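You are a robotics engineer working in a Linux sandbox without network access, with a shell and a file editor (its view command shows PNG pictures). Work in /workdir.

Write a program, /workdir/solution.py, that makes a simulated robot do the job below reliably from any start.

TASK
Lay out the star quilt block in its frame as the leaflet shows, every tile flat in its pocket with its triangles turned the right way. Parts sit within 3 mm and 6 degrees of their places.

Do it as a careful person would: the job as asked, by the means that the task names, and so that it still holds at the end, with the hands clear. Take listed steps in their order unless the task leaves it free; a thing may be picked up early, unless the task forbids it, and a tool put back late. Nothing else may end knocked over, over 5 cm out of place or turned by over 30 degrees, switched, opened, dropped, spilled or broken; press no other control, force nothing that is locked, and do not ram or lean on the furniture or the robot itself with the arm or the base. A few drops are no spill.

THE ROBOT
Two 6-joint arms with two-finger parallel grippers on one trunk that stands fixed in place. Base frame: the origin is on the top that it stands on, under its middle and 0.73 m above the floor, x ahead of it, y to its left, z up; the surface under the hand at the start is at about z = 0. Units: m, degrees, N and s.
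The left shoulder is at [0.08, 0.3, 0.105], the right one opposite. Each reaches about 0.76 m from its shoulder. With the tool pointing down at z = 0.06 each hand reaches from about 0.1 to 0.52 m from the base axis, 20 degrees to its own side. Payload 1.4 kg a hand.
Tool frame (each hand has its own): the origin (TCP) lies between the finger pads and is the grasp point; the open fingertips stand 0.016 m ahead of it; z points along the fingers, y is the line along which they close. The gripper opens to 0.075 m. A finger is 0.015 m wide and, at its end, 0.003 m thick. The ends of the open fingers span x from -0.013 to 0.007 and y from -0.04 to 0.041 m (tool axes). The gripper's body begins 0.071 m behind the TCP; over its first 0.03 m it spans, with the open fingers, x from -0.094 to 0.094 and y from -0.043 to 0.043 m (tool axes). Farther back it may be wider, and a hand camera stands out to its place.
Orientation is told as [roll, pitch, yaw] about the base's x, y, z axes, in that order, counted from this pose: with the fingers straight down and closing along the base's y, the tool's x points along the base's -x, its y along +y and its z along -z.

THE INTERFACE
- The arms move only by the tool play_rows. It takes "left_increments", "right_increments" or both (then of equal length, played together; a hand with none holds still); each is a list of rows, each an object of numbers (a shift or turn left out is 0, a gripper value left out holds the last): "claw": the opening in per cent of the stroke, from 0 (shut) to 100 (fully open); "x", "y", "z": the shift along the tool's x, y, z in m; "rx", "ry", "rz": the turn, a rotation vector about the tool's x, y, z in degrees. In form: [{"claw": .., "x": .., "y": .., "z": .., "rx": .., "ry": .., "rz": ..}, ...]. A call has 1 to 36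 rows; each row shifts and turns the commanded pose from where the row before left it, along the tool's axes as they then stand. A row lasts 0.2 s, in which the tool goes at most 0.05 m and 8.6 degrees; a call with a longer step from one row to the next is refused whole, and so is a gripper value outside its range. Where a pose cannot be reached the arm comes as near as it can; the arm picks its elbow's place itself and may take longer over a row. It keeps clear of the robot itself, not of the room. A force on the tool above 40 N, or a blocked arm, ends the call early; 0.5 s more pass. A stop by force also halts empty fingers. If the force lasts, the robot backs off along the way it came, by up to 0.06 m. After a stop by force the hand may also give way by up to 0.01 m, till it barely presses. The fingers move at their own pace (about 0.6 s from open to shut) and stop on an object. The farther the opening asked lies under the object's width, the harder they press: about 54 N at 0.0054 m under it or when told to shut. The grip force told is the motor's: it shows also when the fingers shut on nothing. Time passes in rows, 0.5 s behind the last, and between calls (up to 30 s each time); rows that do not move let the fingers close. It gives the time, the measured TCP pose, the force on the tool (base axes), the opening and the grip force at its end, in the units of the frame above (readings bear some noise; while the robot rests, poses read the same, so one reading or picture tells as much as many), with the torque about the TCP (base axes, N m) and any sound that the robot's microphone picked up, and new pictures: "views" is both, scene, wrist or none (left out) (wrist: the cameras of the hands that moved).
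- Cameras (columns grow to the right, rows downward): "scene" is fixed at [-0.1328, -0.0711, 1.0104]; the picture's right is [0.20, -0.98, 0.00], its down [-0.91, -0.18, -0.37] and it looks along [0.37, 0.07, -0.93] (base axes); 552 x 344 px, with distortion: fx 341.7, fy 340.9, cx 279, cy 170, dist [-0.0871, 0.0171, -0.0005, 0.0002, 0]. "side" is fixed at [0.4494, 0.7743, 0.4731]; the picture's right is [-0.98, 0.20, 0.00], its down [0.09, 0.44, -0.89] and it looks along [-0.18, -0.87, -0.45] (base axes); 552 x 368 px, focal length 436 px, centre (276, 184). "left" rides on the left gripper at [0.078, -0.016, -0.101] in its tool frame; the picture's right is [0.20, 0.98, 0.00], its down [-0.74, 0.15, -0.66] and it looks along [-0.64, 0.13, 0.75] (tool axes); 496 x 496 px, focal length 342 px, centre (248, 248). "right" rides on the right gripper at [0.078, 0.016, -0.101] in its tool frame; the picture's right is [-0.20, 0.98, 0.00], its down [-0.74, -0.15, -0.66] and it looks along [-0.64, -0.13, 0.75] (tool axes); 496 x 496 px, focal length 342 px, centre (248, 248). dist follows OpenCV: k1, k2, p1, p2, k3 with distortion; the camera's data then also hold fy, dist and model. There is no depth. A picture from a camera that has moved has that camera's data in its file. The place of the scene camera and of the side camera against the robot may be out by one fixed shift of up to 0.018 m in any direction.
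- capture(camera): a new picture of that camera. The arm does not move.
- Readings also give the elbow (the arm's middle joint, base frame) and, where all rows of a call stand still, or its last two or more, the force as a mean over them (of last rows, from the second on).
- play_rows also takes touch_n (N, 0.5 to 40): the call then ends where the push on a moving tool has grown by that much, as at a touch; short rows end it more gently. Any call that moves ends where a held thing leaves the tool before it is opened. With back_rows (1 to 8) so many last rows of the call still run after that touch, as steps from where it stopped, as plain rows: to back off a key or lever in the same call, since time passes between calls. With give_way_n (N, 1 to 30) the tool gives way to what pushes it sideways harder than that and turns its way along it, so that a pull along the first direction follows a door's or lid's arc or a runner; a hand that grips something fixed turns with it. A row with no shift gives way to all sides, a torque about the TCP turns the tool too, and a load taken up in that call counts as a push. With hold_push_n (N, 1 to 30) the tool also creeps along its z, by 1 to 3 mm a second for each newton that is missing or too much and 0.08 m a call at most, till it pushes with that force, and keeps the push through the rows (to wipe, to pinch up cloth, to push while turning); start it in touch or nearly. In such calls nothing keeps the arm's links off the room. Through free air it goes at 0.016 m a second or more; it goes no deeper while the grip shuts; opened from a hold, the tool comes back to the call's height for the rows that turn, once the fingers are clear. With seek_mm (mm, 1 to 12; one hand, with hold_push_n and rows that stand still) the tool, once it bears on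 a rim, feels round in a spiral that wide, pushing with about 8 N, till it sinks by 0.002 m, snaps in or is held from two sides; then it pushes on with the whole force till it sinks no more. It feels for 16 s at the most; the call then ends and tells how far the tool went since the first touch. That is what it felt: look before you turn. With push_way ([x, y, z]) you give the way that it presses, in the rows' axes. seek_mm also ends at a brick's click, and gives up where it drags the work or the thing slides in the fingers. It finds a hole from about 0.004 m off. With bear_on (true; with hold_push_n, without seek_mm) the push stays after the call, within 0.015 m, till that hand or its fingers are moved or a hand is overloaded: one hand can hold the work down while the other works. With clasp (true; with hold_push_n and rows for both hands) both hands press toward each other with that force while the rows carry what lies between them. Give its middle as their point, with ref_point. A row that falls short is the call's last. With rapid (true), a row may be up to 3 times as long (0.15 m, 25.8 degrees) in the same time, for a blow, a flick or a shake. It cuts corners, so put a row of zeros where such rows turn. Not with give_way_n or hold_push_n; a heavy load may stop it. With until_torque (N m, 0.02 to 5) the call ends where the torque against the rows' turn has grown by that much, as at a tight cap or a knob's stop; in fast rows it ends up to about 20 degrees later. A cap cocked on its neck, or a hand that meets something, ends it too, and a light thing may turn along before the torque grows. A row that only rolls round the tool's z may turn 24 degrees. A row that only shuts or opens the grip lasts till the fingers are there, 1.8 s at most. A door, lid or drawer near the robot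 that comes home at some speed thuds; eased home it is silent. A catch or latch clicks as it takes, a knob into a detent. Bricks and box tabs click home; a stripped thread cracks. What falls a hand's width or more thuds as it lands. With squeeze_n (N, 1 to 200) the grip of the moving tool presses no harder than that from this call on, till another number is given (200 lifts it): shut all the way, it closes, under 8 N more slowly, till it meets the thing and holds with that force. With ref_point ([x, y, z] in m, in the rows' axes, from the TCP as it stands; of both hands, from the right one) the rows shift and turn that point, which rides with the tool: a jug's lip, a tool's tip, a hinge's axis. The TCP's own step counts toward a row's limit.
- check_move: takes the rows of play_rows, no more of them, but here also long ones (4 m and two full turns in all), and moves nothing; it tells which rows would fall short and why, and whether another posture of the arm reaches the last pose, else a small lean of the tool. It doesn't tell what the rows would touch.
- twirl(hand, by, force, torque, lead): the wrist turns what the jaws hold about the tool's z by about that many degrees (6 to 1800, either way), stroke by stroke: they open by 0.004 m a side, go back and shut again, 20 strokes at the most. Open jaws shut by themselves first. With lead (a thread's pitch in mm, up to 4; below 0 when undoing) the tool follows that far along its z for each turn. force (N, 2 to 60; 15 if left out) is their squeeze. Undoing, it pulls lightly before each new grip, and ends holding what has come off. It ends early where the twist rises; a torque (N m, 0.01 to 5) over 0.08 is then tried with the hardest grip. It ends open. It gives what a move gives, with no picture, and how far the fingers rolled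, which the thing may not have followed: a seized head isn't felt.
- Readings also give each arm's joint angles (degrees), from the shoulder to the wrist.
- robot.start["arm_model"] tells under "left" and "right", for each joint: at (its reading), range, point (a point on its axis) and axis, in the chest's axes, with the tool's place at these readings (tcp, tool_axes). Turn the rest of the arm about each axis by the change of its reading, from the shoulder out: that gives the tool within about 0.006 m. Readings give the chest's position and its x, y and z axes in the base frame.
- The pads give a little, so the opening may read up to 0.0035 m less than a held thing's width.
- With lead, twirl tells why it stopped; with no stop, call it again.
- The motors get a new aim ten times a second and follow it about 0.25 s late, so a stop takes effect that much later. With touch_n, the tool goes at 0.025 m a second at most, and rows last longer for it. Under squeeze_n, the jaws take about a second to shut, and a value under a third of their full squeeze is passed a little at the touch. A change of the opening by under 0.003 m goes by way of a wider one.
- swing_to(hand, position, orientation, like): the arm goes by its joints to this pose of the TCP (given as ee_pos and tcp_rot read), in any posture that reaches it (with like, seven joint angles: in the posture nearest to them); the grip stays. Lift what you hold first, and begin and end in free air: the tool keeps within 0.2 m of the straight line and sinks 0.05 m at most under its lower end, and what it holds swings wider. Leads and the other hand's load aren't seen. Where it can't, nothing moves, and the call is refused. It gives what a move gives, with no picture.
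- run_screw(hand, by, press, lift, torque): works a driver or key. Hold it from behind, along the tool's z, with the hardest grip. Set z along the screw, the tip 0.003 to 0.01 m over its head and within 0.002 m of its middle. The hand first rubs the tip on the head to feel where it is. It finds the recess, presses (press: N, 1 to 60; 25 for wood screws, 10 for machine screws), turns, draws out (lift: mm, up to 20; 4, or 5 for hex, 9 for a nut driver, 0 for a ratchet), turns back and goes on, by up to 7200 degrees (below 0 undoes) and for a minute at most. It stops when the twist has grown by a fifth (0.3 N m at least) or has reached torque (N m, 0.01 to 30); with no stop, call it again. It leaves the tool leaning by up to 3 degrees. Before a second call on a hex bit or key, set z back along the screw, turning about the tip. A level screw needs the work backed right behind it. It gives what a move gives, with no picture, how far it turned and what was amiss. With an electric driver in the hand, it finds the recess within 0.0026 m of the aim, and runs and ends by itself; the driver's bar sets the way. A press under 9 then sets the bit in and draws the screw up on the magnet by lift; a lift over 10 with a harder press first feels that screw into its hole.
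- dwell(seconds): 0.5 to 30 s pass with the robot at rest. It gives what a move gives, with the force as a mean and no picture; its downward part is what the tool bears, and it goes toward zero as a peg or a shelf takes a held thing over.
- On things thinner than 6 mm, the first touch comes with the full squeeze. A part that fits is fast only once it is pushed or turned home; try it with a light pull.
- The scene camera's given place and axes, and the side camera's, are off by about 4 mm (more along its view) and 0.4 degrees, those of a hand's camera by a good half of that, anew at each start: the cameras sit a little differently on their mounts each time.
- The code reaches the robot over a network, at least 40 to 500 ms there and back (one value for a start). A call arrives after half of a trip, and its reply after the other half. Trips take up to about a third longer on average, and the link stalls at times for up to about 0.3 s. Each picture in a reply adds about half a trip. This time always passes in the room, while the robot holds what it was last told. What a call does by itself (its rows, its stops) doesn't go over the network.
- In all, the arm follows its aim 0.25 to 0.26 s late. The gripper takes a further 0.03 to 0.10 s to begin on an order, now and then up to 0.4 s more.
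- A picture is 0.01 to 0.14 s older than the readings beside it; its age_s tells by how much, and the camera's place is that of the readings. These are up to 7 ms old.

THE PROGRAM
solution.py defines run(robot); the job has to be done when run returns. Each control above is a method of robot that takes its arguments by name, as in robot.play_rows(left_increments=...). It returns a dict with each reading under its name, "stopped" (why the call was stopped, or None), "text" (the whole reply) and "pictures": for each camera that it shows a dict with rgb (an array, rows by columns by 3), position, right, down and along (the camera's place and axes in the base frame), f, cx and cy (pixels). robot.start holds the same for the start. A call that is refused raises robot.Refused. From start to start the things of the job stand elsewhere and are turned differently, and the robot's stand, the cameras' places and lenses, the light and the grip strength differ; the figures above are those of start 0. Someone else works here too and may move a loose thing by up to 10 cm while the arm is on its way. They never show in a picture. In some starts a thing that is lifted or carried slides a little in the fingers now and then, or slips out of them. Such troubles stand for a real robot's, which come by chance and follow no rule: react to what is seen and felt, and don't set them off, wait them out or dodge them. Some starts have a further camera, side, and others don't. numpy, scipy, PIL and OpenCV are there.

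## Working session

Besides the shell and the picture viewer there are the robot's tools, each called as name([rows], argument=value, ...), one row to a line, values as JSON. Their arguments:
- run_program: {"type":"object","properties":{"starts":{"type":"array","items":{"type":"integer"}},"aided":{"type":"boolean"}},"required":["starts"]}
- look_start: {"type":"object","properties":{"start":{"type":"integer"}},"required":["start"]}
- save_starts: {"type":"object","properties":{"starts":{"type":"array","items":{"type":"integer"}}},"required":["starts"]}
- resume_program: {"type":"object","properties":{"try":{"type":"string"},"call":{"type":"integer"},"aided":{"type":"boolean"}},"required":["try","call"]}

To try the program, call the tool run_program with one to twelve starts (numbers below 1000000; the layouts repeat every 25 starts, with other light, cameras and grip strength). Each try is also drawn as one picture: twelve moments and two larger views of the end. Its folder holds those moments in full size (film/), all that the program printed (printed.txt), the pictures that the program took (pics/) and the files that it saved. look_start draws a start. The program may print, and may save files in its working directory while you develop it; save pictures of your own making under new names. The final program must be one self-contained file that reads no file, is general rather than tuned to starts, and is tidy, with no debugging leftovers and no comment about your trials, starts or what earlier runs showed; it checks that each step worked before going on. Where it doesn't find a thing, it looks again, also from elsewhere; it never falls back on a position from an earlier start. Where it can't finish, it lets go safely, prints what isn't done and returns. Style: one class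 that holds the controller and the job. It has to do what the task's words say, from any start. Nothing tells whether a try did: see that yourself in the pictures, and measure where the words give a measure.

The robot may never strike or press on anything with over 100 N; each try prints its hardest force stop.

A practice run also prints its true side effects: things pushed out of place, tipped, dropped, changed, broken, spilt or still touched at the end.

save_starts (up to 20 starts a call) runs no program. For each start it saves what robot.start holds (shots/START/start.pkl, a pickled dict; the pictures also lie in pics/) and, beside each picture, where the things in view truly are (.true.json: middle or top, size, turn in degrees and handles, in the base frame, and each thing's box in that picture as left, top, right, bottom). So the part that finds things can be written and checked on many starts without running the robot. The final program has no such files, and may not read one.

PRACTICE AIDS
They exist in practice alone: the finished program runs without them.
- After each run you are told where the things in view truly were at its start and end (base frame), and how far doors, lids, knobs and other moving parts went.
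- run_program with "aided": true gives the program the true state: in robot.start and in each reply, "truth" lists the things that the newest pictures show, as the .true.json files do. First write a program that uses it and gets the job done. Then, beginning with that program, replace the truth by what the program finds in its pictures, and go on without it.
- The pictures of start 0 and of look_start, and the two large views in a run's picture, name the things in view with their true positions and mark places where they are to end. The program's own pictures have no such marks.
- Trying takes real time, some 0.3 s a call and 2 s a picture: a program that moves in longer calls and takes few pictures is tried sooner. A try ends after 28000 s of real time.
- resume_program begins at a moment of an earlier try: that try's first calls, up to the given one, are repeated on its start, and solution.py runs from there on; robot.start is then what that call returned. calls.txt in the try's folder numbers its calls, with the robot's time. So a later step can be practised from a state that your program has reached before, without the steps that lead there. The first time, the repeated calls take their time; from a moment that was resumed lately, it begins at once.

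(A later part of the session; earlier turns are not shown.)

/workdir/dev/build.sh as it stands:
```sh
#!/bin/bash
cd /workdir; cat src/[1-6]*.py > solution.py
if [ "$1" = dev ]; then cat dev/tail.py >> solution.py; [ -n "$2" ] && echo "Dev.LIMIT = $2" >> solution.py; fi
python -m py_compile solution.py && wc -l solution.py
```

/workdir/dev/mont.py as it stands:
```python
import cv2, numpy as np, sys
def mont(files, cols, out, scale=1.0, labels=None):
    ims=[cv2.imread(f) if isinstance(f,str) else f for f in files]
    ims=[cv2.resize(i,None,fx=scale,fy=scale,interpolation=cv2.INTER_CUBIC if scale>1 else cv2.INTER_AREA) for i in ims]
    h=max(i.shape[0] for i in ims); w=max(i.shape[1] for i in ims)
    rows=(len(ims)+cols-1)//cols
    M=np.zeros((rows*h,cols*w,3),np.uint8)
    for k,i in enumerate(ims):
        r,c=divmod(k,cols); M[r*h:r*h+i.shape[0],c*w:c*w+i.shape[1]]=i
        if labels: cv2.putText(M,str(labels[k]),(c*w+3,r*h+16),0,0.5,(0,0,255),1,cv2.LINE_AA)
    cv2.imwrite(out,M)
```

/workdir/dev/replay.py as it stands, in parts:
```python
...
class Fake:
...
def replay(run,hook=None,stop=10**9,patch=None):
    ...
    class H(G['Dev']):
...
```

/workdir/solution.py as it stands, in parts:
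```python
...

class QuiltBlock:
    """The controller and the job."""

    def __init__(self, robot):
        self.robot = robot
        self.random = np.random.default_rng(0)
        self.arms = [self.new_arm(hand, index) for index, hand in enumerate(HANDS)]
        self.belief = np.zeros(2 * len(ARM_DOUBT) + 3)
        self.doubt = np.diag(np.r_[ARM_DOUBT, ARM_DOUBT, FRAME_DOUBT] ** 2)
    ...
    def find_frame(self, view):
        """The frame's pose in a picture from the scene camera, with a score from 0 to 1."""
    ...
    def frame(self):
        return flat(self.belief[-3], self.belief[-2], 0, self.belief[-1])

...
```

run_program(starts=[86,87,88,89,90,91,92,93,94,95,96,97], aided=false)

```text
start 86: the program ran to its end; ended at 586 s after 546 calls; force stops 0; side effects: none; picture: runs/025_start86/film.png
truly, at the start (base frame, m): blue pinwheel tile middle [0.222, -0.268, 0.021], turned -5.0 degrees; blue pinwheel tile middle [0.302, -0.342, 0.021], turned -180.0 degrees; blue pinwheel tile middle [0.279, -0.421, 0.021], turned -28.0 degrees; blue pinwheel tile middle [0.382, 0.068, 0.021], turned -91.0 degrees; gold point tile middle [0.123, 0.145, 0.01], turned -74.0 degrees; gold point tile middle [0.398, -0.384, 0.021], turned 65.0 degrees; gold point tile middle [0.136, 0.015, 0.01], turned 149.0 degrees; gold point tile middle [0.302, -0.268, 0.021], turned 2.0 degrees; gold point tile middle [0.25, -0.494, 0.01], turned 78.0 degrees; gold point tile middle [0.211, -0.331, 0.021], turned -11.0 degrees; gold point tile middle [0.302, 0.216, 0.021], turned 4.0 degrees; gold point tile middle [0.302, 0.068, 0.021], turned -89.0 degrees; green square tile middle [0.365, 0.155, 0.021], turned -92.0 degrees; green square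 tile middle [0.367, -0.281, 0.021], turned 175.0 degrees; green square tile middle [0.271, 0.14, 0.021], turned 4.0 degrees; green square tile middle [0.225, 0.237, 0.021], turned 124.0 degrees
truly, at the end (base frame, m): blue pinwheel tile middle [0.329, -0.075, 0.029], turned 90.0 degrees; blue pinwheel tile middle [0.328, -0.127, 0.029], turned 0.0 degrees; blue pinwheel tile middle [0.276, -0.127, 0.029], turned -90.0 degrees; blue pinwheel tile middle [0.275, -0.075, 0.029], turned 180.0 degrees; gold point tile middle [0.224, -0.073, 0.029], turned 180.0 degrees; gold point tile middle [0.276, -0.179, 0.029], turned -90.0 degrees; gold point tile middle [0.224, -0.126, 0.029], turned 90.0 degrees; gold point tile middle [0.329, -0.179, 0.029], turned 180.0 degrees; gold point tile middle [0.329, -0.021, 0.029], turned 90.0 degrees; gold point tile middle [0.382, -0.126, 0.029], turned 0.0 degrees; gold point tile middle [0.277, -0.021, 0.029], turned 0.0 degrees; gold point tile middle [0.382, -0.075, 0.029], turned -90.0 degrees; green square tile middle [0.382, -0.021, 0.029], turned 0.0 degrees; green square tile middle [0.224, -0.18, 0.029], turned -90.0 degrees; green square tile middle [0.382, -0.18, 0.029], turned -90.0 degrees; green square tile middle [0.223, -0.021, 0.029], turned 90.0 degrees
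The star block is laid out.

start 87: the program ran to its end; ended at 579 s after 556 calls; force stops 0; side effects: none; picture: runs/025_start87/film.png
truly, at the start (base frame, m): blue pinwheel tile middle [0.24, -0.255, 0.021], turned 102.0 degrees; blue pinwheel tile middle [0.284, -0.33, 0.021], turned 0.0 degrees; blue pinwheel tile middle [0.312, -0.477, 0.01], turned -149.0 degrees; blue pinwheel tile middle [0.398, 0.053, 0.021], turned 81.0 degrees; gold point tile middle [0.178, 0.157, 0.021], turned 89.0 degrees; gold point tile middle [0.383, -0.385, 0.021], turned 43.0 degrees; gold point tile middle [0.137, 0.001, 0.01], turned 68.0 degrees; gold point tile middle [0.307, -0.258, 0.021], turned 81.0 degrees; gold point tile middle [0.171, -0.46, 0.017], turned 127.0 degrees; gold point tile middle [0.216, -0.37, 0.021], turned 79.0 degrees; gold point tile middle [0.285, 0.229, 0.021], turned -40.0 degrees; gold point tile middle [0.259, 0.06, 0.021], turned -136.0 degrees; green square tile middle [0.364, 0.158, 0.021], turned 82.0 degrees; green square tile middle [0.397, -0.29, 0.021], turned 91.0 degrees; green square tile middle [0.302, 0.142, 0.021], turned -178.0 degrees; green square tile middle [0.203, 0.237, 0.021], turned -74.0 degrees
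truly, at the end (base frame, m): blue pinwheel tile middle [0.275, -0.073, 0.029], turned 179.0 degrees; blue pinwheel tile middle [0.328, -0.074, 0.029], turned 90.0 degrees; blue pinwheel tile middle [0.327, -0.127, 0.029], turned 0.0 degrees; blue pinwheel tile middle [0.274, -0.127, 0.029], turned -91.0 degrees; gold point tile middle [0.222, -0.072, 0.029], turned 179.0 degrees; gold point tile middle [0.223, -0.126, 0.029], turned 89.0 degrees; gold point tile middle [0.329, -0.022, 0.029], turned 89.0 degrees; gold point tile middle [0.275, -0.179, 0.029], turned -91.0 degrees; gold point tile middle [0.38, -0.075, 0.029], turned -91.0 degrees; gold point tile middle [0.327, -0.178, 0.029], turned 179.0 degrees; gold point tile middle [0.277, -0.02, 0.029], turned -1.0 degrees; gold point tile middle [0.381, -0.126, 0.029], turned -1.0 degrees; green square tile middle [0.381, -0.021, 0.029], turned 89.0 degrees; green square tile middle [0.38, -0.18, 0.029], turned 89.0 degrees; green square tile middle [0.221, -0.178, 0.029], turned 89.0 degrees; green square tile middle [0.222, -0.019, 0.029], turned 179.0 degrees
The star block is laid out.

start 88: the program ran to its end; ended at 725 s after 648 calls; force stops 0; side effects: none; picture: runs/025_start88/film.png
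truly, at the start (base frame, m): blue pinwheel tile middle [0.137, -0.119, 0.01], turned 5.0 degrees; blue pinwheel tile middle [0.267, -0.245, 0.021], turned 138.0 degrees; blue pinwheel tile middle [0.305, -0.327, 0.021], turned -149.0 degrees; blue pinwheel tile middle [0.382, 0.168, 0.021], turned -91.0 degrees; gold point tile middle [0.222, 0.242, 0.021], turned 0.0 degrees; gold point tile middle [0.394, -0.259, 0.021], turned -18.0 degrees; gold point tile middle [0.198, 0.165, 0.021], turned 33.0 degrees; gold point tile middle [0.287, -0.17, 0.021], turned -143.0 degrees; gold point tile middle [0.155, -0.385, 0.01], turned -171.0 degrees; gold point tile middle [0.153, -0.208, 0.017], turned -35.0 degrees; gold point tile middle [0.349, 0.315, 0.021], turned 69.0 degrees; gold point tile middle [0.302, 0.168, 0.021], turned -89.0 degrees; green square tile middle [0.393, 0.231, 0.021], turned 91.0 degrees; green square tile middle [0.382, -0.168, 0.021], turned 177.0 degrees; green square tile middle [0.302, 0.242, 0.021], turned -178.0 degrees; green square tile middle [0.24, 0.332, 0.021], turned 65.0 degrees
truly, at the end (base frame, m): blue pinwheel tile middle [0.276, -0.027, 0.029], turned -90.0 degrees; blue pinwheel tile middle [0.275, 0.026, 0.029], turned 180.0 degrees; blue pinwheel tile middle [0.328, -0.026, 0.029], turned 0.0 degrees; blue pinwheel tile middle [0.329, 0.026, 0.029], turned 90.0 degrees; gold point tile middle [0.38, -0.027, 0.029], turned 0.0 degrees; gold point tile middle [0.327, -0.079, 0.029], turned 180.0 degrees; gold point tile middle [0.223, -0.025, 0.029], turned 90.0 degrees; gold point tile middle [0.274, -0.079, 0.029], turned -90.0 degrees; gold point tile middle [0.223, 0.027, 0.029], turned 180.0 degrees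; gold point tile middle [0.38, 0.027, 0.029], turned -90.0 degrees; gold point tile middle [0.327, 0.079, 0.029], turned 90.0 degrees; gold point tile middle [0.276, 0.08, 0.029], turned 0.0 degrees; green square tile middle [0.222, 0.079, 0.029], turned 90.0 degrees; green square tile middle [0.381, -0.079, 0.029], turned 180.0 degrees; green square tile middle [0.222, -0.079, 0.029], turned 179.0 degrees; green square tile middle [0.381, 0.078, 0.029], turned 0.0 degrees
The star block is laid out.

start 89: the program ran to its end; ended at 690 s after 540 calls; force stops 0; side effects: none; picture: runs/025_start89/film.png
truly, at the start (base frame, m): blue pinwheel tile middle [0.225, -0.354, 0.021], turned -73.0 degrees; blue pinwheel tile middle [0.331, -0.469, 0.021], turned -106.0 degrees; blue pinwheel tile middle [0.319, -0.559, 0.017], turned -151.0 degrees; blue pinwheel tile middle [0.382, -0.032, 0.021], turned -91.0 degrees; gold point tile middle [0.222, 0.042, 0.021], turned 0.0 degrees; gold point tile middle [0.41, -0.483, 0.021], turned 159.0 degrees; gold point tile middle [0.222, -0.032, 0.021], turned -93.0 degrees; gold point tile middle [0.302, -0.368, 0.021], turned 2.0 degrees; gold point tile middle [0.237, -0.564, 0.017], turned 155.0 degrees; gold point tile middle [0.139, -0.423, 0.01], turned 0.0 degrees; gold point tile middle [0.334, 0.114, 0.021], turned 99.0 degrees; gold point tile middle [0.302, -0.032, 0.021], turned -89.0 degrees; green square tile middle [0.427, 0.065, 0.021], turned 75.0 degrees; green square tile middle [0.382, -0.368, 0.021], turned 177.0 degrees; green square tile middle [0.302, 0.042, 0.021], turned -178.0 degrees; green square tile middle [0.222, 0.116, 0.021], turned -177.0 degrees
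truly, at the end (base frame, m): blue pinwheel tile middle [0.274, -0.227, 0.029], turned -90.0 degrees; blue pinwheel tile middle [0.327, -0.174, 0.029], turned 90.0 degrees; blue pinwheel tile middle [0.328, -0.226, 0.029], turned 0.0 degrees; blue pinwheel tile middle [0.275, -0.173, 0.029], turned 180.0 degrees; gold point tile middle [0.328, -0.122, 0.029], turned 90.0 degrees; gold point tile middle [0.328, -0.279, 0.029], turned 180.0 degrees; gold point tile middle [0.222, -0.174, 0.029], turned 180.0 degrees; gold point tile middle [0.38, -0.226, 0.029], turned 0.0 degrees; gold point tile middle [0.38, -0.175, 0.029], turned -90.0 degrees; gold point tile middle [0.222, -0.225, 0.029], turned 90.0 degrees; gold point tile middle [0.274, -0.121, 0.029], turned 0.0 degrees; gold point tile middle [0.274, -0.278, 0.029], turned -90.0 degrees; green square tile middle [0.223, -0.12, 0.029], turned 180.0 degrees; green square tile middle [0.222, -0.279, 0.029], turned 90.0 degrees; green square tile middle [0.38, -0.12, 0.029], turned 180.0 degrees; green square tile middle [0.38, -0.28, 0.029], turned 90.0 degrees
The star block is laid out.

start 90: the program ran to its end; ended at 629 s after 699 calls; force stops 0; side effects: none; picture: runs/025_start90/film.png
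truly, at the start (base frame, m): blue pinwheel tile middle [0.156, -0.223, 0.017], turned -31.0 degrees; blue pinwheel tile middle [0.323, -0.285, 0.021], turned 92.0 degrees; blue pinwheel tile middle [0.34, -0.425, 0.01], turned 102.0 degrees; blue pinwheel tile middle [0.382, 0.118, 0.021], turned -91.0 degrees; gold point tile middle [0.222, 0.192, 0.021], turned 0.0 degrees; gold point tile middle [0.417, -0.301, 0.021], turned 179.0 degrees; gold point tile middle [0.222, 0.118, 0.021], turned -93.0 degrees; gold point tile middle [0.302, -0.218, 0.021], turned 2.0 degrees; gold point tile middle [0.15, -0.418, 0.01], turned -71.0 degrees; gold point tile middle [0.223, -0.333, 0.021], turned -132.0 degrees; gold point tile middle [0.278, 0.278, 0.021], turned 157.0 degrees; gold point tile middle [0.302, 0.118, 0.021], turned -89.0 degrees; green square tile middle [0.411, 0.215, 0.021], turned 146.0 degrees; green square tile middle [0.382, -0.218, 0.021], turned 177.0 degrees; green square tile middle [0.324, 0.201, 0.021], turned -155.0 degrees; green square tile middle [0.146, 0.252, 0.01], turned 11.0 degrees
truly, at the end (base frame, m): blue pinwheel tile middle [0.328, -0.077, 0.029], turned 0.0 degrees; blue pinwheel tile middle [0.277, -0.024, 0.029], turned 180.0 degrees; blue pinwheel tile middle [0.328, -0.023, 0.029], turned 90.0 degrees; blue pinwheel tile middle [0.276, -0.075, 0.029], turned -90.0 degrees; gold point tile middle [0.277, 0.03, 0.029], turned 0.0 degrees; gold point tile middle [0.276, -0.129, 0.029], turned -90.0 degrees; gold point tile middle [0.223, -0.022, 0.029], turned 180.0 degrees; gold point tile middle [0.327, -0.129, 0.029], turned 180.0 degrees; gold point tile middle [0.382, -0.076, 0.029], turned 0.0 degrees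; gold point tile middle [0.382, -0.024, 0.029], turned -90.0 degrees; gold point tile middle [0.329, 0.03, 0.029], turned 90.0 degrees; gold point tile middle [0.223, -0.075, 0.029], turned 90.0 degrees; green square tile middle [0.223, 0.03, 0.029], turned 0.0 degrees; green square tile middle [0.382, -0.129, 0.029], turned 180.0 degrees; green square tile middle [0.382, 0.03, 0.029], turned 179.0 degrees; green square tile middle [0.223, -0.129, 0.029], turned 180.0 degrees
The star block is laid out.

start 91: the program ran to its end; ended at 631 s after 636 calls; force stops 0; side effects: none; picture: runs/025_start91/film.png
truly, at the start (base frame, m): blue pinwheel tile middle [0.146, -0.177, 0.016], turned -113.0 degrees; blue pinwheel tile middle [0.334, -0.259, 0.021], turned -78.0 degrees; blue pinwheel tile middle [0.326, -0.337, 0.021], turned 116.0 degrees; blue pinwheel tile middle [0.373, 0.162, 0.021], turned 52.0 degrees; gold point tile middle [0.184, 0.271, 0.021], turned 82.0 degrees; gold point tile middle [0.427, -0.271, 0.021], turned 161.0 degrees; gold point tile middle [0.143, 0.189, 0.015], turned 150.0 degrees; gold point tile middle [0.302, -0.168, 0.021], turned 2.0 degrees; gold point tile middle [0.225, -0.377, 0.01], turned -4.0 degrees; gold point tile middle [0.222, -0.242, 0.021], turned -176.0 degrees; gold point tile middle [0.302, 0.316, 0.021], turned 4.0 degrees; gold point tile middle [0.302, 0.168, 0.021], turned -89.0 degrees; green square tile middle [0.376, 0.3, 0.021], turned -155.0 degrees; green square tile middle [0.382, -0.168, 0.021], turned 177.0 degrees; green square tile middle [0.302, 0.242, 0.021], turned -178.0 degrees; green square tile middle [0.206, 0.339, 0.021], turned 76.0 degrees
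truly, at the end (base frame, m): blue pinwheel tile middle [0.276, 0.027, 0.029], turned 180.0 degrees; blue pinwheel tile middle [0.329, -0.026, 0.029], turned 0.0 degrees; blue pinwheel tile middle [0.275, -0.026, 0.029], turned -90.0 degrees; blue pinwheel tile middle [0.329, 0.026, 0.029], turned 90.0 degrees; gold point tile middle [0.328, 0.08, 0.029], turned 90.0 degrees; gold point tile middle [0.224, -0.024, 0.029], turned 90.0 degrees; gold point tile middle [0.224, 0.028, 0.029], turned 180.0 degrees; gold point tile middle [0.381, -0.025, 0.029], turned 0.0 degrees; gold point tile middle [0.329, -0.078, 0.029], turned 180.0 degrees; gold point tile middle [0.275, -0.078, 0.029], turned -90.0 degrees; gold point tile middle [0.277, 0.08, 0.029], turned 0.0 degrees; gold point tile middle [0.382, 0.028, 0.029], turned -90.0 degrees; green square tile middle [0.223, 0.081, 0.029], turned 90.0 degrees; green square tile middle [0.382, -0.079, 0.029], turned 180.0 degrees; green square tile middle [0.223, -0.078, 0.029], turned 0.0 degrees; green square tile middle [0.382, 0.079, 0.029], turned 0.0 degrees
The star block is laid out.

start 92: the program ran to its end; ended at 642 s after 560 calls; force stops 0; side effects: none; picture: runs/025_start92/film.png
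truly, at the start (base frame, m): blue pinwheel tile middle [0.222, -0.268, 0.021], turned -5.0 degrees; blue pinwheel tile middle [0.328, -0.386, 0.021], turned -96.0 degrees; blue pinwheel tile middle [0.364, -0.479, 0.01], turned -6.0 degrees; blue pinwheel tile middle [0.382, 0.068, 0.021], turned -91.0 degrees; gold point tile middle [0.222, 0.142, 0.021], turned 0.0 degrees; gold point tile middle [0.475, -0.377, 0.01], turned 64.0 degrees; gold point tile middle [0.222, 0.068, 0.021], turned -93.0 degrees; gold point tile middle [0.302, -0.268, 0.021], turned 2.0 degrees; gold point tile middle [0.201, -0.424, 0.021], turned -158.0 degrees; gold point tile middle [0.222, -0.342, 0.021], turned -176.0 degrees; gold point tile middle [0.254, 0.21, 0.021], turned 162.0 degrees; gold point tile middle [0.302, 0.068, 0.021], turned -89.0 degrees; green square tile middle [0.455, 0.19, 0.016], turned -60.0 degrees; green square tile middle [0.382, -0.268, 0.021], turned 177.0 degrees; green square tile middle [0.302, 0.142, 0.021], turned -178.0 degrees; green square tile middle [0.177, 0.239, 0.021], turned 131.0 degrees
truly, at the end (base frame, m): blue pinwheel tile middle [0.329, -0.127, 0.029], turned 0.0 degrees; blue pinwheel tile middle [0.277, -0.126, 0.029], turned -89.0 degrees; blue pinwheel tile middle [0.329, -0.073, 0.029], turned 90.0 degrees; blue pinwheel tile middle [0.275, -0.074, 0.029], turned -180.0 degrees; gold point tile middle [0.275, -0.021, 0.029], turned 0.0 degrees; gold point tile middle [0.382, -0.125, 0.029], turned 0.0 degrees; gold point tile middle [0.224, -0.128, 0.029], turned 90.0 degrees; gold point tile middle [0.329, -0.022, 0.029], turned 90.0 degrees; gold point tile middle [0.33, -0.179, 0.029], turned -180.0 degrees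; gold point tile middle [0.278, -0.18, 0.029], turned -90.0 degrees; gold point tile middle [0.223, -0.075, 0.029], turned -180.0 degrees; gold point tile middle [0.382, -0.074, 0.029], turned -89.0 degrees; green square tile middle [0.224, -0.18, 0.029], turned -90.0 degrees; green square tile middle [0.382, -0.179, 0.029], turned -180.0 degrees; green square tile middle [0.38, -0.02, 0.029], turned -179.0 degrees; green square tile middle [0.223, -0.022, 0.029], turned 90.0 degrees
The star block is laid out.

start 93: the program ran to its end; ended at 631 s after 531 calls; force stops 0; side effects: none; picture: runs/025_start93/film.png
truly, at the start (base frame, m): blue pinwheel tile middle [0.184, -0.357, 0.021], turned 48.0 degrees; blue pinwheel tile middle [0.325, -0.445, 0.021], turned -154.0 degrees; blue pinwheel tile middle [0.324, -0.557, 0.018], turned 45.0 degrees; blue pinwheel tile middle [0.382, -0.032, 0.021], turned -91.0 degrees; gold point tile middle [0.186, 0.021, 0.021], turned -180.0 degrees; gold point tile middle [0.415, -0.531, 0.021], turned 52.0 degrees; gold point tile middle [0.138, -0.055, 0.01], turned 108.0 degrees; gold point tile middle [0.302, -0.368, 0.021], turned 2.0 degrees; gold point tile middle [0.206, -0.596, 0.01], turned 67.0 degrees; gold point tile middle [0.148, -0.452, 0.015], turned 85.0 degrees; gold point tile middle [0.294, 0.129, 0.021], turned -98.0 degrees; gold point tile middle [0.302, -0.032, 0.021], turned -89.0 degrees; green square tile middle [0.397, 0.027, 0.021], turned -7.0 degrees; green square tile middle [0.382, -0.368, 0.021], turned 177.0 degrees; green square tile middle [0.302, 0.042, 0.021], turned -178.0 degrees; green square tile middle [0.148, 0.086, 0.016], turned -105.0 degrees
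truly, at the end (base frame, m): blue pinwheel tile middle [0.328, -0.174, 0.029], turned 90.0 degrees; blue pinwheel tile middle [0.275, -0.226, 0.029], turned -90.0 degrees; blue pinwheel tile middle [0.277, -0.174, 0.029], turned -180.0 degrees; blue pinwheel tile middle [0.329, -0.227, 0.029], turned 0.0 degrees; gold point tile middle [0.382, -0.225, 0.029], turned 0.0 degrees; gold point tile middle [0.223, -0.173, 0.029], turned -180.0 degrees; gold point tile middle [0.329, -0.12, 0.029], turned 90.0 degrees; gold point tile middle [0.381, -0.174, 0.029], turned -90.0 degrees; gold point tile middle [0.329, -0.278, 0.029], turned -180.0 degrees; gold point tile middle [0.276, -0.278, 0.029], turned -90.0 degrees; gold point tile middle [0.224, -0.225, 0.029], turned 90.0 degrees; gold point tile middle [0.277, -0.122, 0.029], turned 0.0 degrees; green square tile middle [0.382, -0.12, 0.029], turned 0.0 degrees; green square tile middle [0.382, -0.279, 0.029], turned -180.0 degrees; green square tile middle [0.223, -0.122, 0.029], turned -90.0 degrees; green square tile middle [0.224, -0.279, 0.029], turned -90.0 degrees
The star block is laid out.

start 94: the program ran to its end; ended at 628 s after 571 calls; force stops 0; side effects: none; picture: runs/025_start94/film.png
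truly, at the start (base frame, m): blue pinwheel tile middle [0.145, -0.035, 0.01], turned 87.0 degrees; blue pinwheel tile middle [0.302, -0.142, 0.021], turned -180.0 degrees; blue pinwheel tile middle [0.351, -0.21, 0.021], turned 113.0 degrees; blue pinwheel tile middle [0.382, 0.268, 0.021], turned -91.0 degrees; gold point tile middle [0.192, 0.338, 0.021], turned 133.0 degrees; gold point tile middle [0.382, -0.142, 0.021], turned 4.0 degrees; gold point tile middle [0.233, 0.27, 0.021], turned -92.0 degrees; gold point tile middle [0.309, -0.061, 0.021], turned 114.0 degrees; gold point tile middle [0.193, -0.293, 0.01], turned -96.0 degrees; gold point tile middle [0.135, -0.188, 0.01], turned -126.0 degrees; gold point tile middle [0.314, 0.41, 0.021], turned -53.0 degrees; gold point tile middle [0.302, 0.268, 0.021], turned -89.0 degrees; green square tile middle [0.381, 0.361, 0.021], turned 91.0 degrees; green square tile middle [0.382, -0.068, 0.021], turned 177.0 degrees; green square tile middle [0.302, 0.342, 0.021], turned -178.0 degrees; green square tile middle [0.131, 0.431, 0.01], turned -21.0 degrees
truly, at the end (base frame, m): blue pinwheel tile middle [0.33, 0.074, 0.029], turned 0.0 degrees; blue pinwheel tile middle [0.276, 0.074, 0.029], turned -90.0 degrees; blue pinwheel tile middle [0.276, 0.126, 0.029], turned -180.0 degrees; blue pinwheel tile middle [0.329, 0.126, 0.029], turned 90.0 degrees; gold point tile middle [0.276, 0.179, 0.029], turned 0.0 degrees; gold point tile middle [0.223, 0.074, 0.029], turned 90.0 degrees; gold point tile middle [0.382, 0.127, 0.029], turned -90.0 degrees; gold point tile middle [0.328, 0.022, 0.029], turned 180.0 degrees; gold point tile middle [0.276, 0.022, 0.029], turned -90.0 degrees; gold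 point tile middle [0.381, 0.073, 0.029], turned 0.0 degrees; gold point tile middle [0.224, 0.126, 0.029], turned 180.0 degrees; gold point tile middle [0.328, 0.179, 0.029], turned 90.0 degrees; green square tile middle [0.224, 0.18, 0.029], turned 180.0 degrees; green square tile middle [0.224, 0.02, 0.029], turned 90.0 degrees; green square tile middle [0.382, 0.179, 0.029], turned -180.0 degrees; green square tile middle [0.382, 0.021, 0.029], turned -90.0 degrees
The star block is laid out.

start 95: the program ran to its end; ended at 768 s after 710 calls; force stops 0; side effects: none; picture: runs/025_start95/film.png
truly, at the start (base frame, m): blue pinwheel tile middle [0.157, -0.074, 0.016], turned 0.0 degrees; blue pinwheel tile middle [0.302, -0.142, 0.021], turned -180.0 degrees; blue pinwheel tile middle [0.294, -0.284, 0.01], turned 104.0 degrees; blue pinwheel tile middle [0.382, 0.268, 0.021], turned -91.0 degrees; gold point tile middle [0.151, 0.331, 0.016], turned 133.0 degrees; gold point tile middle [0.376, -0.208, 0.021], turned -126.0 degrees; gold point tile middle [0.139, 0.248, 0.01], turned -171.0 degrees; gold point tile middle [0.302, -0.068, 0.021], turned 2.0 degrees; gold point tile middle [0.224, -0.273, 0.01], turned 179.0 degrees; gold point tile middle [0.178, -0.181, 0.021], turned -32.0 degrees; gold point tile middle [0.288, 0.419, 0.021], turned -11.0 degrees; gold point tile middle [0.302, 0.268, 0.021], turned -89.0 degrees; green square tile middle [0.367, 0.362, 0.021], turned -174.0 degrees; green square tile middle [0.382, -0.068, 0.021], turned 177.0 degrees; green square tile middle [0.289, 0.346, 0.021], turned 58.0 degrees; green square tile middle [0.153, 0.434, 0.017], turned -54.0 degrees
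truly, at the end (base frame, m): blue pinwheel tile middle [0.328, 0.127, 0.029], turned 90.0 degrees; blue pinwheel tile middle [0.277, 0.073, 0.029], turned -90.0 degrees; blue pinwheel tile middle [0.328, 0.075, 0.029], turned 0.0 degrees; blue pinwheel tile middle [0.276, 0.128, 0.029], turned -180.0 degrees; gold point tile middle [0.275, 0.18, 0.029], turned 0.0 degrees; gold point tile middle [0.329, 0.021, 0.029], turned 180.0 degrees; gold point tile middle [0.328, 0.18, 0.029], turned 90.0 degrees; gold point tile middle [0.224, 0.126, 0.029], turned -180.0 degrees; gold point tile middle [0.277, 0.021, 0.029], turned -90.0 degrees; gold point tile middle [0.224, 0.073, 0.029], turned 90.0 degrees; gold point tile middle [0.381, 0.075, 0.029], turned 0.0 degrees; gold point tile middle [0.382, 0.128, 0.029], turned -90.0 degrees; green square tile middle [0.223, 0.021, 0.029], turned 180.0 degrees; green square tile middle [0.382, 0.021, 0.029], turned -180.0 degrees; green square tile middle [0.223, 0.18, 0.029], turned 90.0 degrees; green square tile middle [0.381, 0.179, 0.029], turned 90.0 degrees
The star block is laid out.

start 96: the program ran to its end; ended at 3364 s after 2538 calls; force stops 1, the hardest at 40 N; side effects: none; picture: runs/025_start96/film.png
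truly, at the start (base frame, m): blue pinwheel tile middle [0.199, -0.367, 0.021], turned 120.0 degrees; blue pinwheel tile middle [0.302, -0.442, 0.021], turned -180.0 degrees; blue pinwheel tile middle [0.327, -0.523, 0.021], turned -17.0 degrees; blue pinwheel tile middle [0.382, -0.032, 0.021], turned -91.0 degrees; gold point tile middle [0.222, 0.042, 0.021], turned 0.0 degrees; gold point tile middle [0.399, -0.473, 0.021], turned -134.0 degrees; gold point tile middle [0.147, -0.009, 0.016], turned -147.0 degrees; gold point tile middle [0.302, -0.368, 0.021], turned 2.0 degrees; gold point tile middle [0.209, -0.583, 0.01], turned -57.0 degrees; gold point tile middle [0.138, -0.498, 0.01], turned 94.0 degrees; gold point tile middle [0.302, 0.116, 0.021], turned 4.0 degrees; gold point tile middle [0.302, -0.032, 0.021], turned -89.0 degrees; green square tile middle [0.399, 0.071, 0.021], turned -66.0 degrees; green square tile middle [0.382, -0.368, 0.021], turned 177.0 degrees; green square tile middle [0.311, 0.035, 0.021], turned 119.0 degrees; green square tile middle [0.147, 0.094, 0.016], turned -35.0 degrees
truly, at the end (base frame, m): blue pinwheel tile middle [0.328, -0.174, 0.029], turned -180.0 degrees; blue pinwheel tile middle [0.381, -0.174, 0.029], turned 90.0 degrees; blue pinwheel tile middle [0.327, -0.227, 0.029], turned -90.0 degrees; blue pinwheel tile middle [0.381, -0.227, 0.029], turned 0.0 degrees; gold point tile middle [0.38, -0.122, 0.029], turned 91.0 degrees; gold point tile middle [0.309, -0.378, 0.021], turned -46.0 degrees; gold point tile middle [0.274, -0.176, 0.029], turned -180.0 degrees; gold point tile middle [0.328, -0.28, 0.029], turned -90.0 degrees; gold point tile middle [0.275, -0.227, 0.029], turned 90.0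 degrees; gold point tile middle [0.326, -0.122, 0.029], turned 0.0 degrees; gold point tile middle [0.278, -0.047, 0.021], turned -46.0 degrees; gold point tile middle [0.382, -0.28, 0.029], turned -180.0 degrees; green square tile middle [0.277, 0.032, 0.021], turned 44.0 degrees; green square tile middle [0.397, -0.011, 0.021], turned 44.0 degrees; green square tile middle [0.277, -0.281, 0.029], turned 90.0 degrees; green square tile middle [0.275, -0.122, 0.029], turned 90.0 degrees
Not done: the gold tile in row 1, column 2.
Not done: the gold tile in row 1, column 3.
Not done: the green tile in row 1, column 1.
Not done: the green tile in row 1, column 4.

start 97: the program ran to its end; ended at 641 s after 597 calls; force stops 0; side effects: none; picture: runs/025_start97/film.png
truly, at the start (base frame, m): blue pinwheel tile middle [0.148, -0.243, 0.01], turned 92.0 degrees; blue pinwheel tile middle [0.302, -0.342, 0.021], turned -180.0 degrees; blue pinwheel tile middle [0.266, -0.479, 0.01], turned 87.0 degrees; blue pinwheel tile middle [0.382, 0.068, 0.021], turned -91.0 degrees; gold point tile middle [0.222, 0.142, 0.021], turned 0.0 degrees; gold point tile middle [0.41, -0.381, 0.021], turned 87.0 degrees; gold point tile middle [0.153, 0.099, 0.017], turned -149.0 degrees; gold point tile middle [0.302, -0.268, 0.021], turned 2.0 degrees; gold point tile middle [0.222, -0.416, 0.021], turned 94.0 degrees; gold point tile middle [0.222, -0.342, 0.021], turned -176.0 degrees; gold point tile middle [0.344, 0.226, 0.021], turned 130.0 degrees; gold point tile middle [0.302, 0.068, 0.021], turned -89.0 degrees; green square tile middle [0.427, 0.162, 0.021], turned -109.0 degrees; green square tile middle [0.382, -0.268, 0.021], turned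 177.0 degrees; green square tile middle [0.34, 0.136, 0.021], turned 54.0 degrees; green square tile middle [0.189, 0.231, 0.021], turned -118.0 degrees
truly, at the end (base frame, m): blue pinwheel tile middle [0.328, -0.074, 0.029], turned 90.0 degrees; blue pinwheel tile middle [0.33, -0.128, 0.029], turned 0.0 degrees; blue pinwheel tile middle [0.276, -0.126, 0.029], turned -90.0 degrees; blue pinwheel tile middle [0.277, -0.075, 0.029], turned 180.0 degrees; gold point tile middle [0.276, -0.022, 0.029], turned 0.0 degrees; gold point tile middle [0.276, -0.18, 0.029], turned -90.0 degrees; gold point tile middle [0.223, -0.075, 0.029], turned 180.0 degrees; gold point tile middle [0.382, -0.126, 0.029], turned 0.0 degrees; gold point tile middle [0.224, -0.126, 0.029], turned 90.0 degrees; gold point tile middle [0.33, -0.18, 0.029], turned 180.0 degrees; gold point tile middle [0.33, -0.022, 0.029], turned 90.0 degrees; gold point tile middle [0.382, -0.075, 0.029], turned -90.0 degrees; green square tile middle [0.224, -0.021, 0.029], turned 180.0 degrees; green square tile middle [0.381, -0.18, 0.029], turned -180.0 degrees; green square tile middle [0.382, -0.021, 0.029], turned 0.0 degrees; green square tile middle [0.224, -0.18, 0.029], turned 90.0 degrees
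The star block is laid out.
```

```bash
cd /workdir; ls runs/025_start96/pics | grep png | head -16 | tr '\n' ' '; cd dev; python - <<'E'
import glob,cv2
from mont import mont
fs=[f for f in sorted(glob.glob('/workdir/runs/025_start96/pics/*.png'))]
sc=[f for f in fs if 'scene' in f][:4]; hd=[f for f in fs if ('left' in f or 'right' in f) and '/000' not in f][:8]
ims=[cv2.resize(cv2.imread(f),(400,250)) for f in sc]
import numpy as np
top=np.hstack(ims); rows=[np.hstack([cv2.resize(cv2.imread(f),(400,400)) for f in hd[k:k+4]]) for k in (0,4)]
cv2.imwrite('/workdir/view/a.png',np.vstack([top]+rows)); print([f.split('/')[-1] for f in sc+hd])
E
```

```text
000_left.png 000_right.png 000_scene.png 000_side.png 006_scene.png 009_right.png 013_right.png 016_right.png 017_scene.png 023_left.png 028_left.png 032_left.png 033_scene.png 039_right.png 043_right.png 045_right.png ['000_scene.png', '006_scene.png', '017_scene.png', '033_scene.png', '009_right.png', '013_right.png', '016_right.png', '023_left.png', '028_left.png', '032_left.png', '039_right.png', '043_right.png']
```

View /workdir/view/a.png

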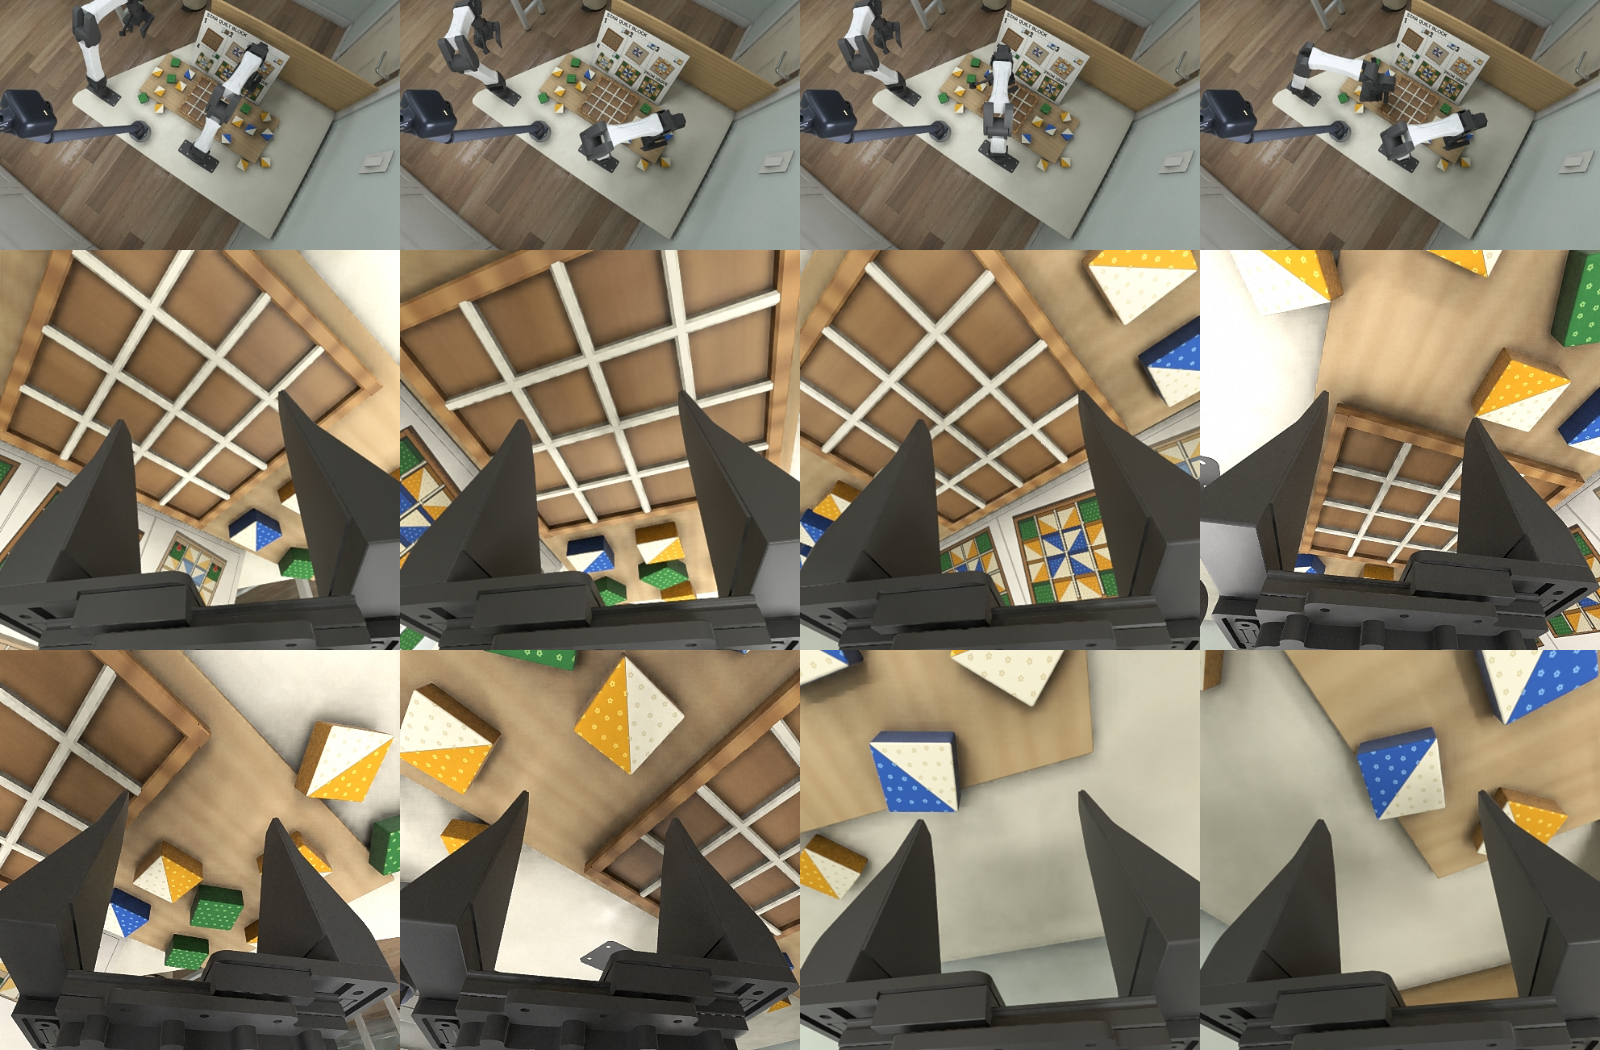

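```bash
cd /workdir; dev/build.sh dev 5
```

```text
1607 solution.py
```

run_program(starts=[96], aided=true)

```text
start 96: the program ran to its end; ended at 167 s after 144 calls; force stops 0; side effects: none; picture: runs/026_start96/film.png
truly, at the start (base frame, m): blue pinwheel tile middle [0.199, -0.367, 0.021], turned 120.0 degrees; blue pinwheel tile middle [0.302, -0.442, 0.021], turned -180.0 degrees; blue pinwheel tile middle [0.327, -0.523, 0.021], turned -17.0 degrees; blue pinwheel tile middle [0.382, -0.032, 0.021], turned -91.0 degrees; gold point tile middle [0.222, 0.042, 0.021], turned 0.0 degrees; gold point tile middle [0.399, -0.473, 0.021], turned -134.0 degrees; gold point tile middle [0.147, -0.009, 0.016], turned -147.0 degrees; gold point tile middle [0.302, -0.368, 0.021], turned 2.0 degrees; gold point tile middle [0.209, -0.583, 0.01], turned -57.0 degrees; gold point tile middle [0.138, -0.498, 0.01], turned 94.0 degrees; gold point tile middle [0.302, 0.116, 0.021], turned 4.0 degrees; gold point tile middle [0.302, -0.032, 0.021], turned -89.0 degrees; green square tile middle [0.399, 0.071, 0.021], turned -66.0 degrees; green square tile middle [0.382, -0.368, 0.021], turned 177.0 degrees; green square tile middle [0.311, 0.035, 0.021], turned 119.0 degrees; green square tile middle [0.147, 0.094, 0.016], turned -35.0 degrees
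truly, at the end (base frame, m): blue pinwheel tile middle [0.275, -0.227, 0.029], turned -90.0 degrees; blue pinwheel tile middle [0.276, -0.174, 0.029], turned -180.0 degrees; blue pinwheel tile middle [0.329, -0.174, 0.029], turned 90.0 degrees; blue pinwheel tile middle [0.329, -0.227, 0.029], turned 0.0 degrees; gold point tile middle [0.222, 0.042, 0.021], turned 0.0 degrees; gold point tile middle [0.399, -0.473, 0.021], turned -134.0 degrees; gold point tile middle [0.147, -0.009, 0.016], turned -147.0 degrees; gold point tile middle [0.302, -0.368, 0.021], turned 2.0 degrees; gold point tile middle [0.209, -0.583, 0.01], turned -57.0 degrees; gold point tile middle [0.138, -0.498, 0.01], turned 94.0 degrees; gold point tile middle [0.302, 0.116, 0.021], turned 4.0 degrees; gold point tile middle [0.302, -0.032, 0.021], turned -89.0 degrees; green square tile middle [0.399, 0.071, 0.021], turned -66.0 degrees; green square tile middle [0.36, -0.347, 0.021], turned 176.0 degrees; green square tile middle [0.311, 0.035, 0.021], turned 119.0 degrees; green square tile middle [0.147, 0.094, 0.016], turned -35.0 degrees
The robot refused a call: limit
Not done: the gold tile in row 1, column 2.
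Not done: the gold tile in row 1, column 3.
Not done: the gold tile in row 2, column 1.
Not done: the gold tile in row 2, column 4.
Not done: the gold tile in row 3, column 1.
Not done: the gold tile in row 3, column 4.
Not done: the gold tile in row 4, column 2.
Not done: the gold tile in row 4, column 3.
Not done: the green tile in row 1, column 1.
Not done: the green tile in row 1, column 4.
Not done: the green tile in row 4, column 1.
Not done: the green tile in row 4, column 4.
```

```bash
cd /workdir; cp dev/good_v4.py solution.py; grep -v settle runs/026_start96/notes.txt | head -34 | cut -c1-170; cd dev; python - <<'E'
from replay import *
def patch(H,G):
    def ff(s,view):
        b=G['QuiltBlock'].find_frame(s,view); print('scene',round(b.score,3),G['brief'](b.pose)); return b
    H.find_frame=ff
def hook(j,arm,v,i,o,G): print(i,arm.hand,v.located,G['brief'](j.frame()))
replay('026_start96',hook,45,patch)
E
```

```text
9   look right loc sup 241/0.96 strain 1 [-2.8  4.2 -0.7  1.1 -1.7  0.6] meas 0 tiles 0  cpu 0.4
12   look right loc sup 221/0.99 strain 1 [ 0.9 -0.2 -0.3  0.2 -0.1  0. ] meas 0 tiles 0  cpu 0.1
15   look right loc sup 236/0.98 strain 3 [ 1.6  0.4  0.5  0.4 -0.3 -0.2] meas 0 tiles 0  cpu 0.1
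21   look left loc sup 204/0.94 strain 9 [-33.5  15.4   7.5   2.6   0.5  -3.4] meas 0 tiles 0  cpu 0.4
24   look left loc sup 72/0.90 strain 25 [-1.6 -4.7  0.  -0.5  1.1 -0.2] meas 0 tiles 0  cpu 0.1
27   look left loc sup 89/0.67 strain 17 [-0.1 -1.3  2.7  0.3  0.2 -0.1] meas 0 tiles 0  cpu 0.1
28 FRAME (287.7 -200.7 0.0 y0.2 t0.0) fix [-15.7  -0.2  -0. ] [4, 8, 4]
28 PLAN blue right (309.4 -529.4 19.1 y175.9 t0.1) rough  grasp 1 (0, 0, 0) -> (1, 1) cpu 0.1
33   look right NOLOC sup 0/0.00 strain 0 [-0.  0.  0.  0.  0.  0.] meas 1 tiles 16  cpu 0.1
33  pick False width 0.075
33 PLAN blue right (315.2 -517.0 22.6 y163.7 t0.0)   grasp 2 (0, 0, 0) -> (1, 1) cpu 0.1
36   look right NOLOC sup 0/0.00 strain 0 [-0.  0.  0.  0.  0.  0.] meas 1 tiles 16  cpu 0.1
39   look right NOLOC sup 0/0.00 strain 0 [-0.  0.  0.  0.  0.  0.] meas 1 tiles 16  cpu 0.1
43  pick True width 0.043
46   look right loc sup 123/0.98 strain 4 [ 1.  -1.   1.3 -0.   0.1 -0.2] meas 0 tiles 15 held True (24.8 25.6 67.2 y-90.5 t0.4) cpu 0.1
50   look right loc sup 109/0.94 strain 1 [-0.1  0.3  0.3  0.  -0.1  0. ] meas 0 tiles 15 held True (26.6 26.4 40.5 y-89.8 t0.2) cpu 0.1
51     lower 1 [ 0.1  0.2 -0.1  0.1  0.2 -0.3] press [0.6 0.  4. ] [0.5, 0.4, 0.9]
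52   look right loc sup 105/0.98 strain 4 [-0.6  0.4  0.2 -0.  -0.   0.1] meas 0 tiles 15 held True (26.7 26.1 28.7 y-89.9 t0.4) cpu 0.1
59   look right loc sup 134/0.91 strain 1 [-0.4  0.1  0.3 -0.1  0.1  0.1] meas 3 tiles 16  cpu 0.3
59  let go (26.9 25.6 29.0 y-90.0 t0.0) seated known
59  insert True
59 PLAN blue right (287.4 -444.4 19.1 y-0.6 t0.0) rough  grasp 0 (0, 0, 0) -> (2, 1) cpu 0.1
62   look right NOLOC sup 0/0.00 strain 0 [0. 0. 0. 0. 0. 0.] meas 3 tiles 16  cpu 0.4
65   look right NOLOC sup 0/0.00 strain 0 [0. 0. 0. 0. 0. 0.] meas 3 tiles 16  cpu 0.4
70  pick True width 0.043
73   look right loc sup 161/0.97 strain 1 [-0.1  0.4 -0.6  0.  -0.1 -0. ] meas 0 tiles 15 held True (-27.6 25.5 68.6 y-0.0 t1.0) cpu 0.1
79   look right loc sup 137/0.92 strain 4 [-0.6  0.9 -0.1  0.1  0.  -0. ] meas 0 tiles 15 held True (-25.4 26.1 40.2 y-0.3 t0.3) cpu 0.1
81     lower 2 [-0.2 -0.1 -0.  -0.1 -0.   0.1] press [-0.4 -0.8  3.6] [0.3, -0.6, 1.5]
82   look right loc sup 133/0.94 strain 3 [-0.1  0.7 -0.2  0.1 -0.  -0. ] meas 1 tiles 15 held True (-25.7 25.8 28.9 y-0.1 t0.6) cpu 0.1
89   look right loc sup 186/0.95 strain 0 [-0.3 -0.  -0.  -0.   0.   0.1] meas 2 tiles 16  cpu 0.1
89  let go (-25.8 25.8 29.0 y0.3 t0.0) seated known
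89  insert True
89 PLAN blue right (368.4 -28.9 20.2 y89.8 t0.0)   grasp 3 (-10, 0, 0) -> (1, 2) cpu 0.1
92   look right loc sup 21/0.91 strain 1 [ 1.4  0.6  1.2  0.2 -0.3 -0. ] meas 1 tiles 16  cpu 0.1
scene 0.503 (304.0 -199.8 0.0 y0.5 t0.0)
scene 0.781 (303.3 -200.5 0.0 y0.0 t0.0)
8 right True (295.9 -200.7 0.0 y0.2 t0.0)
11 right True (293.9 -203.1 0.0 y0.4 t0.0)
14 right True (293.3 -202.9 0.0 y0.4 t0.0)
20 left True (289.3 -196.5 0.0 y1.7 t0.0)
23 left True (290.2 -202.2 0.0 y-0.0 t0.0)
26 left True (287.7 -200.7 0.0 y0.2 t0.0)
32 right False (287.7 -200.7 0.0 y0.2 t0.0)
35 right False (287.7 -200.7 0.0 y0.2 t0.0)
38 right False (287.7 -200.7 0.0 y0.2 t0.0)
45 right True (288.9 -198.3 0.0 y0.2 t0.0)
```

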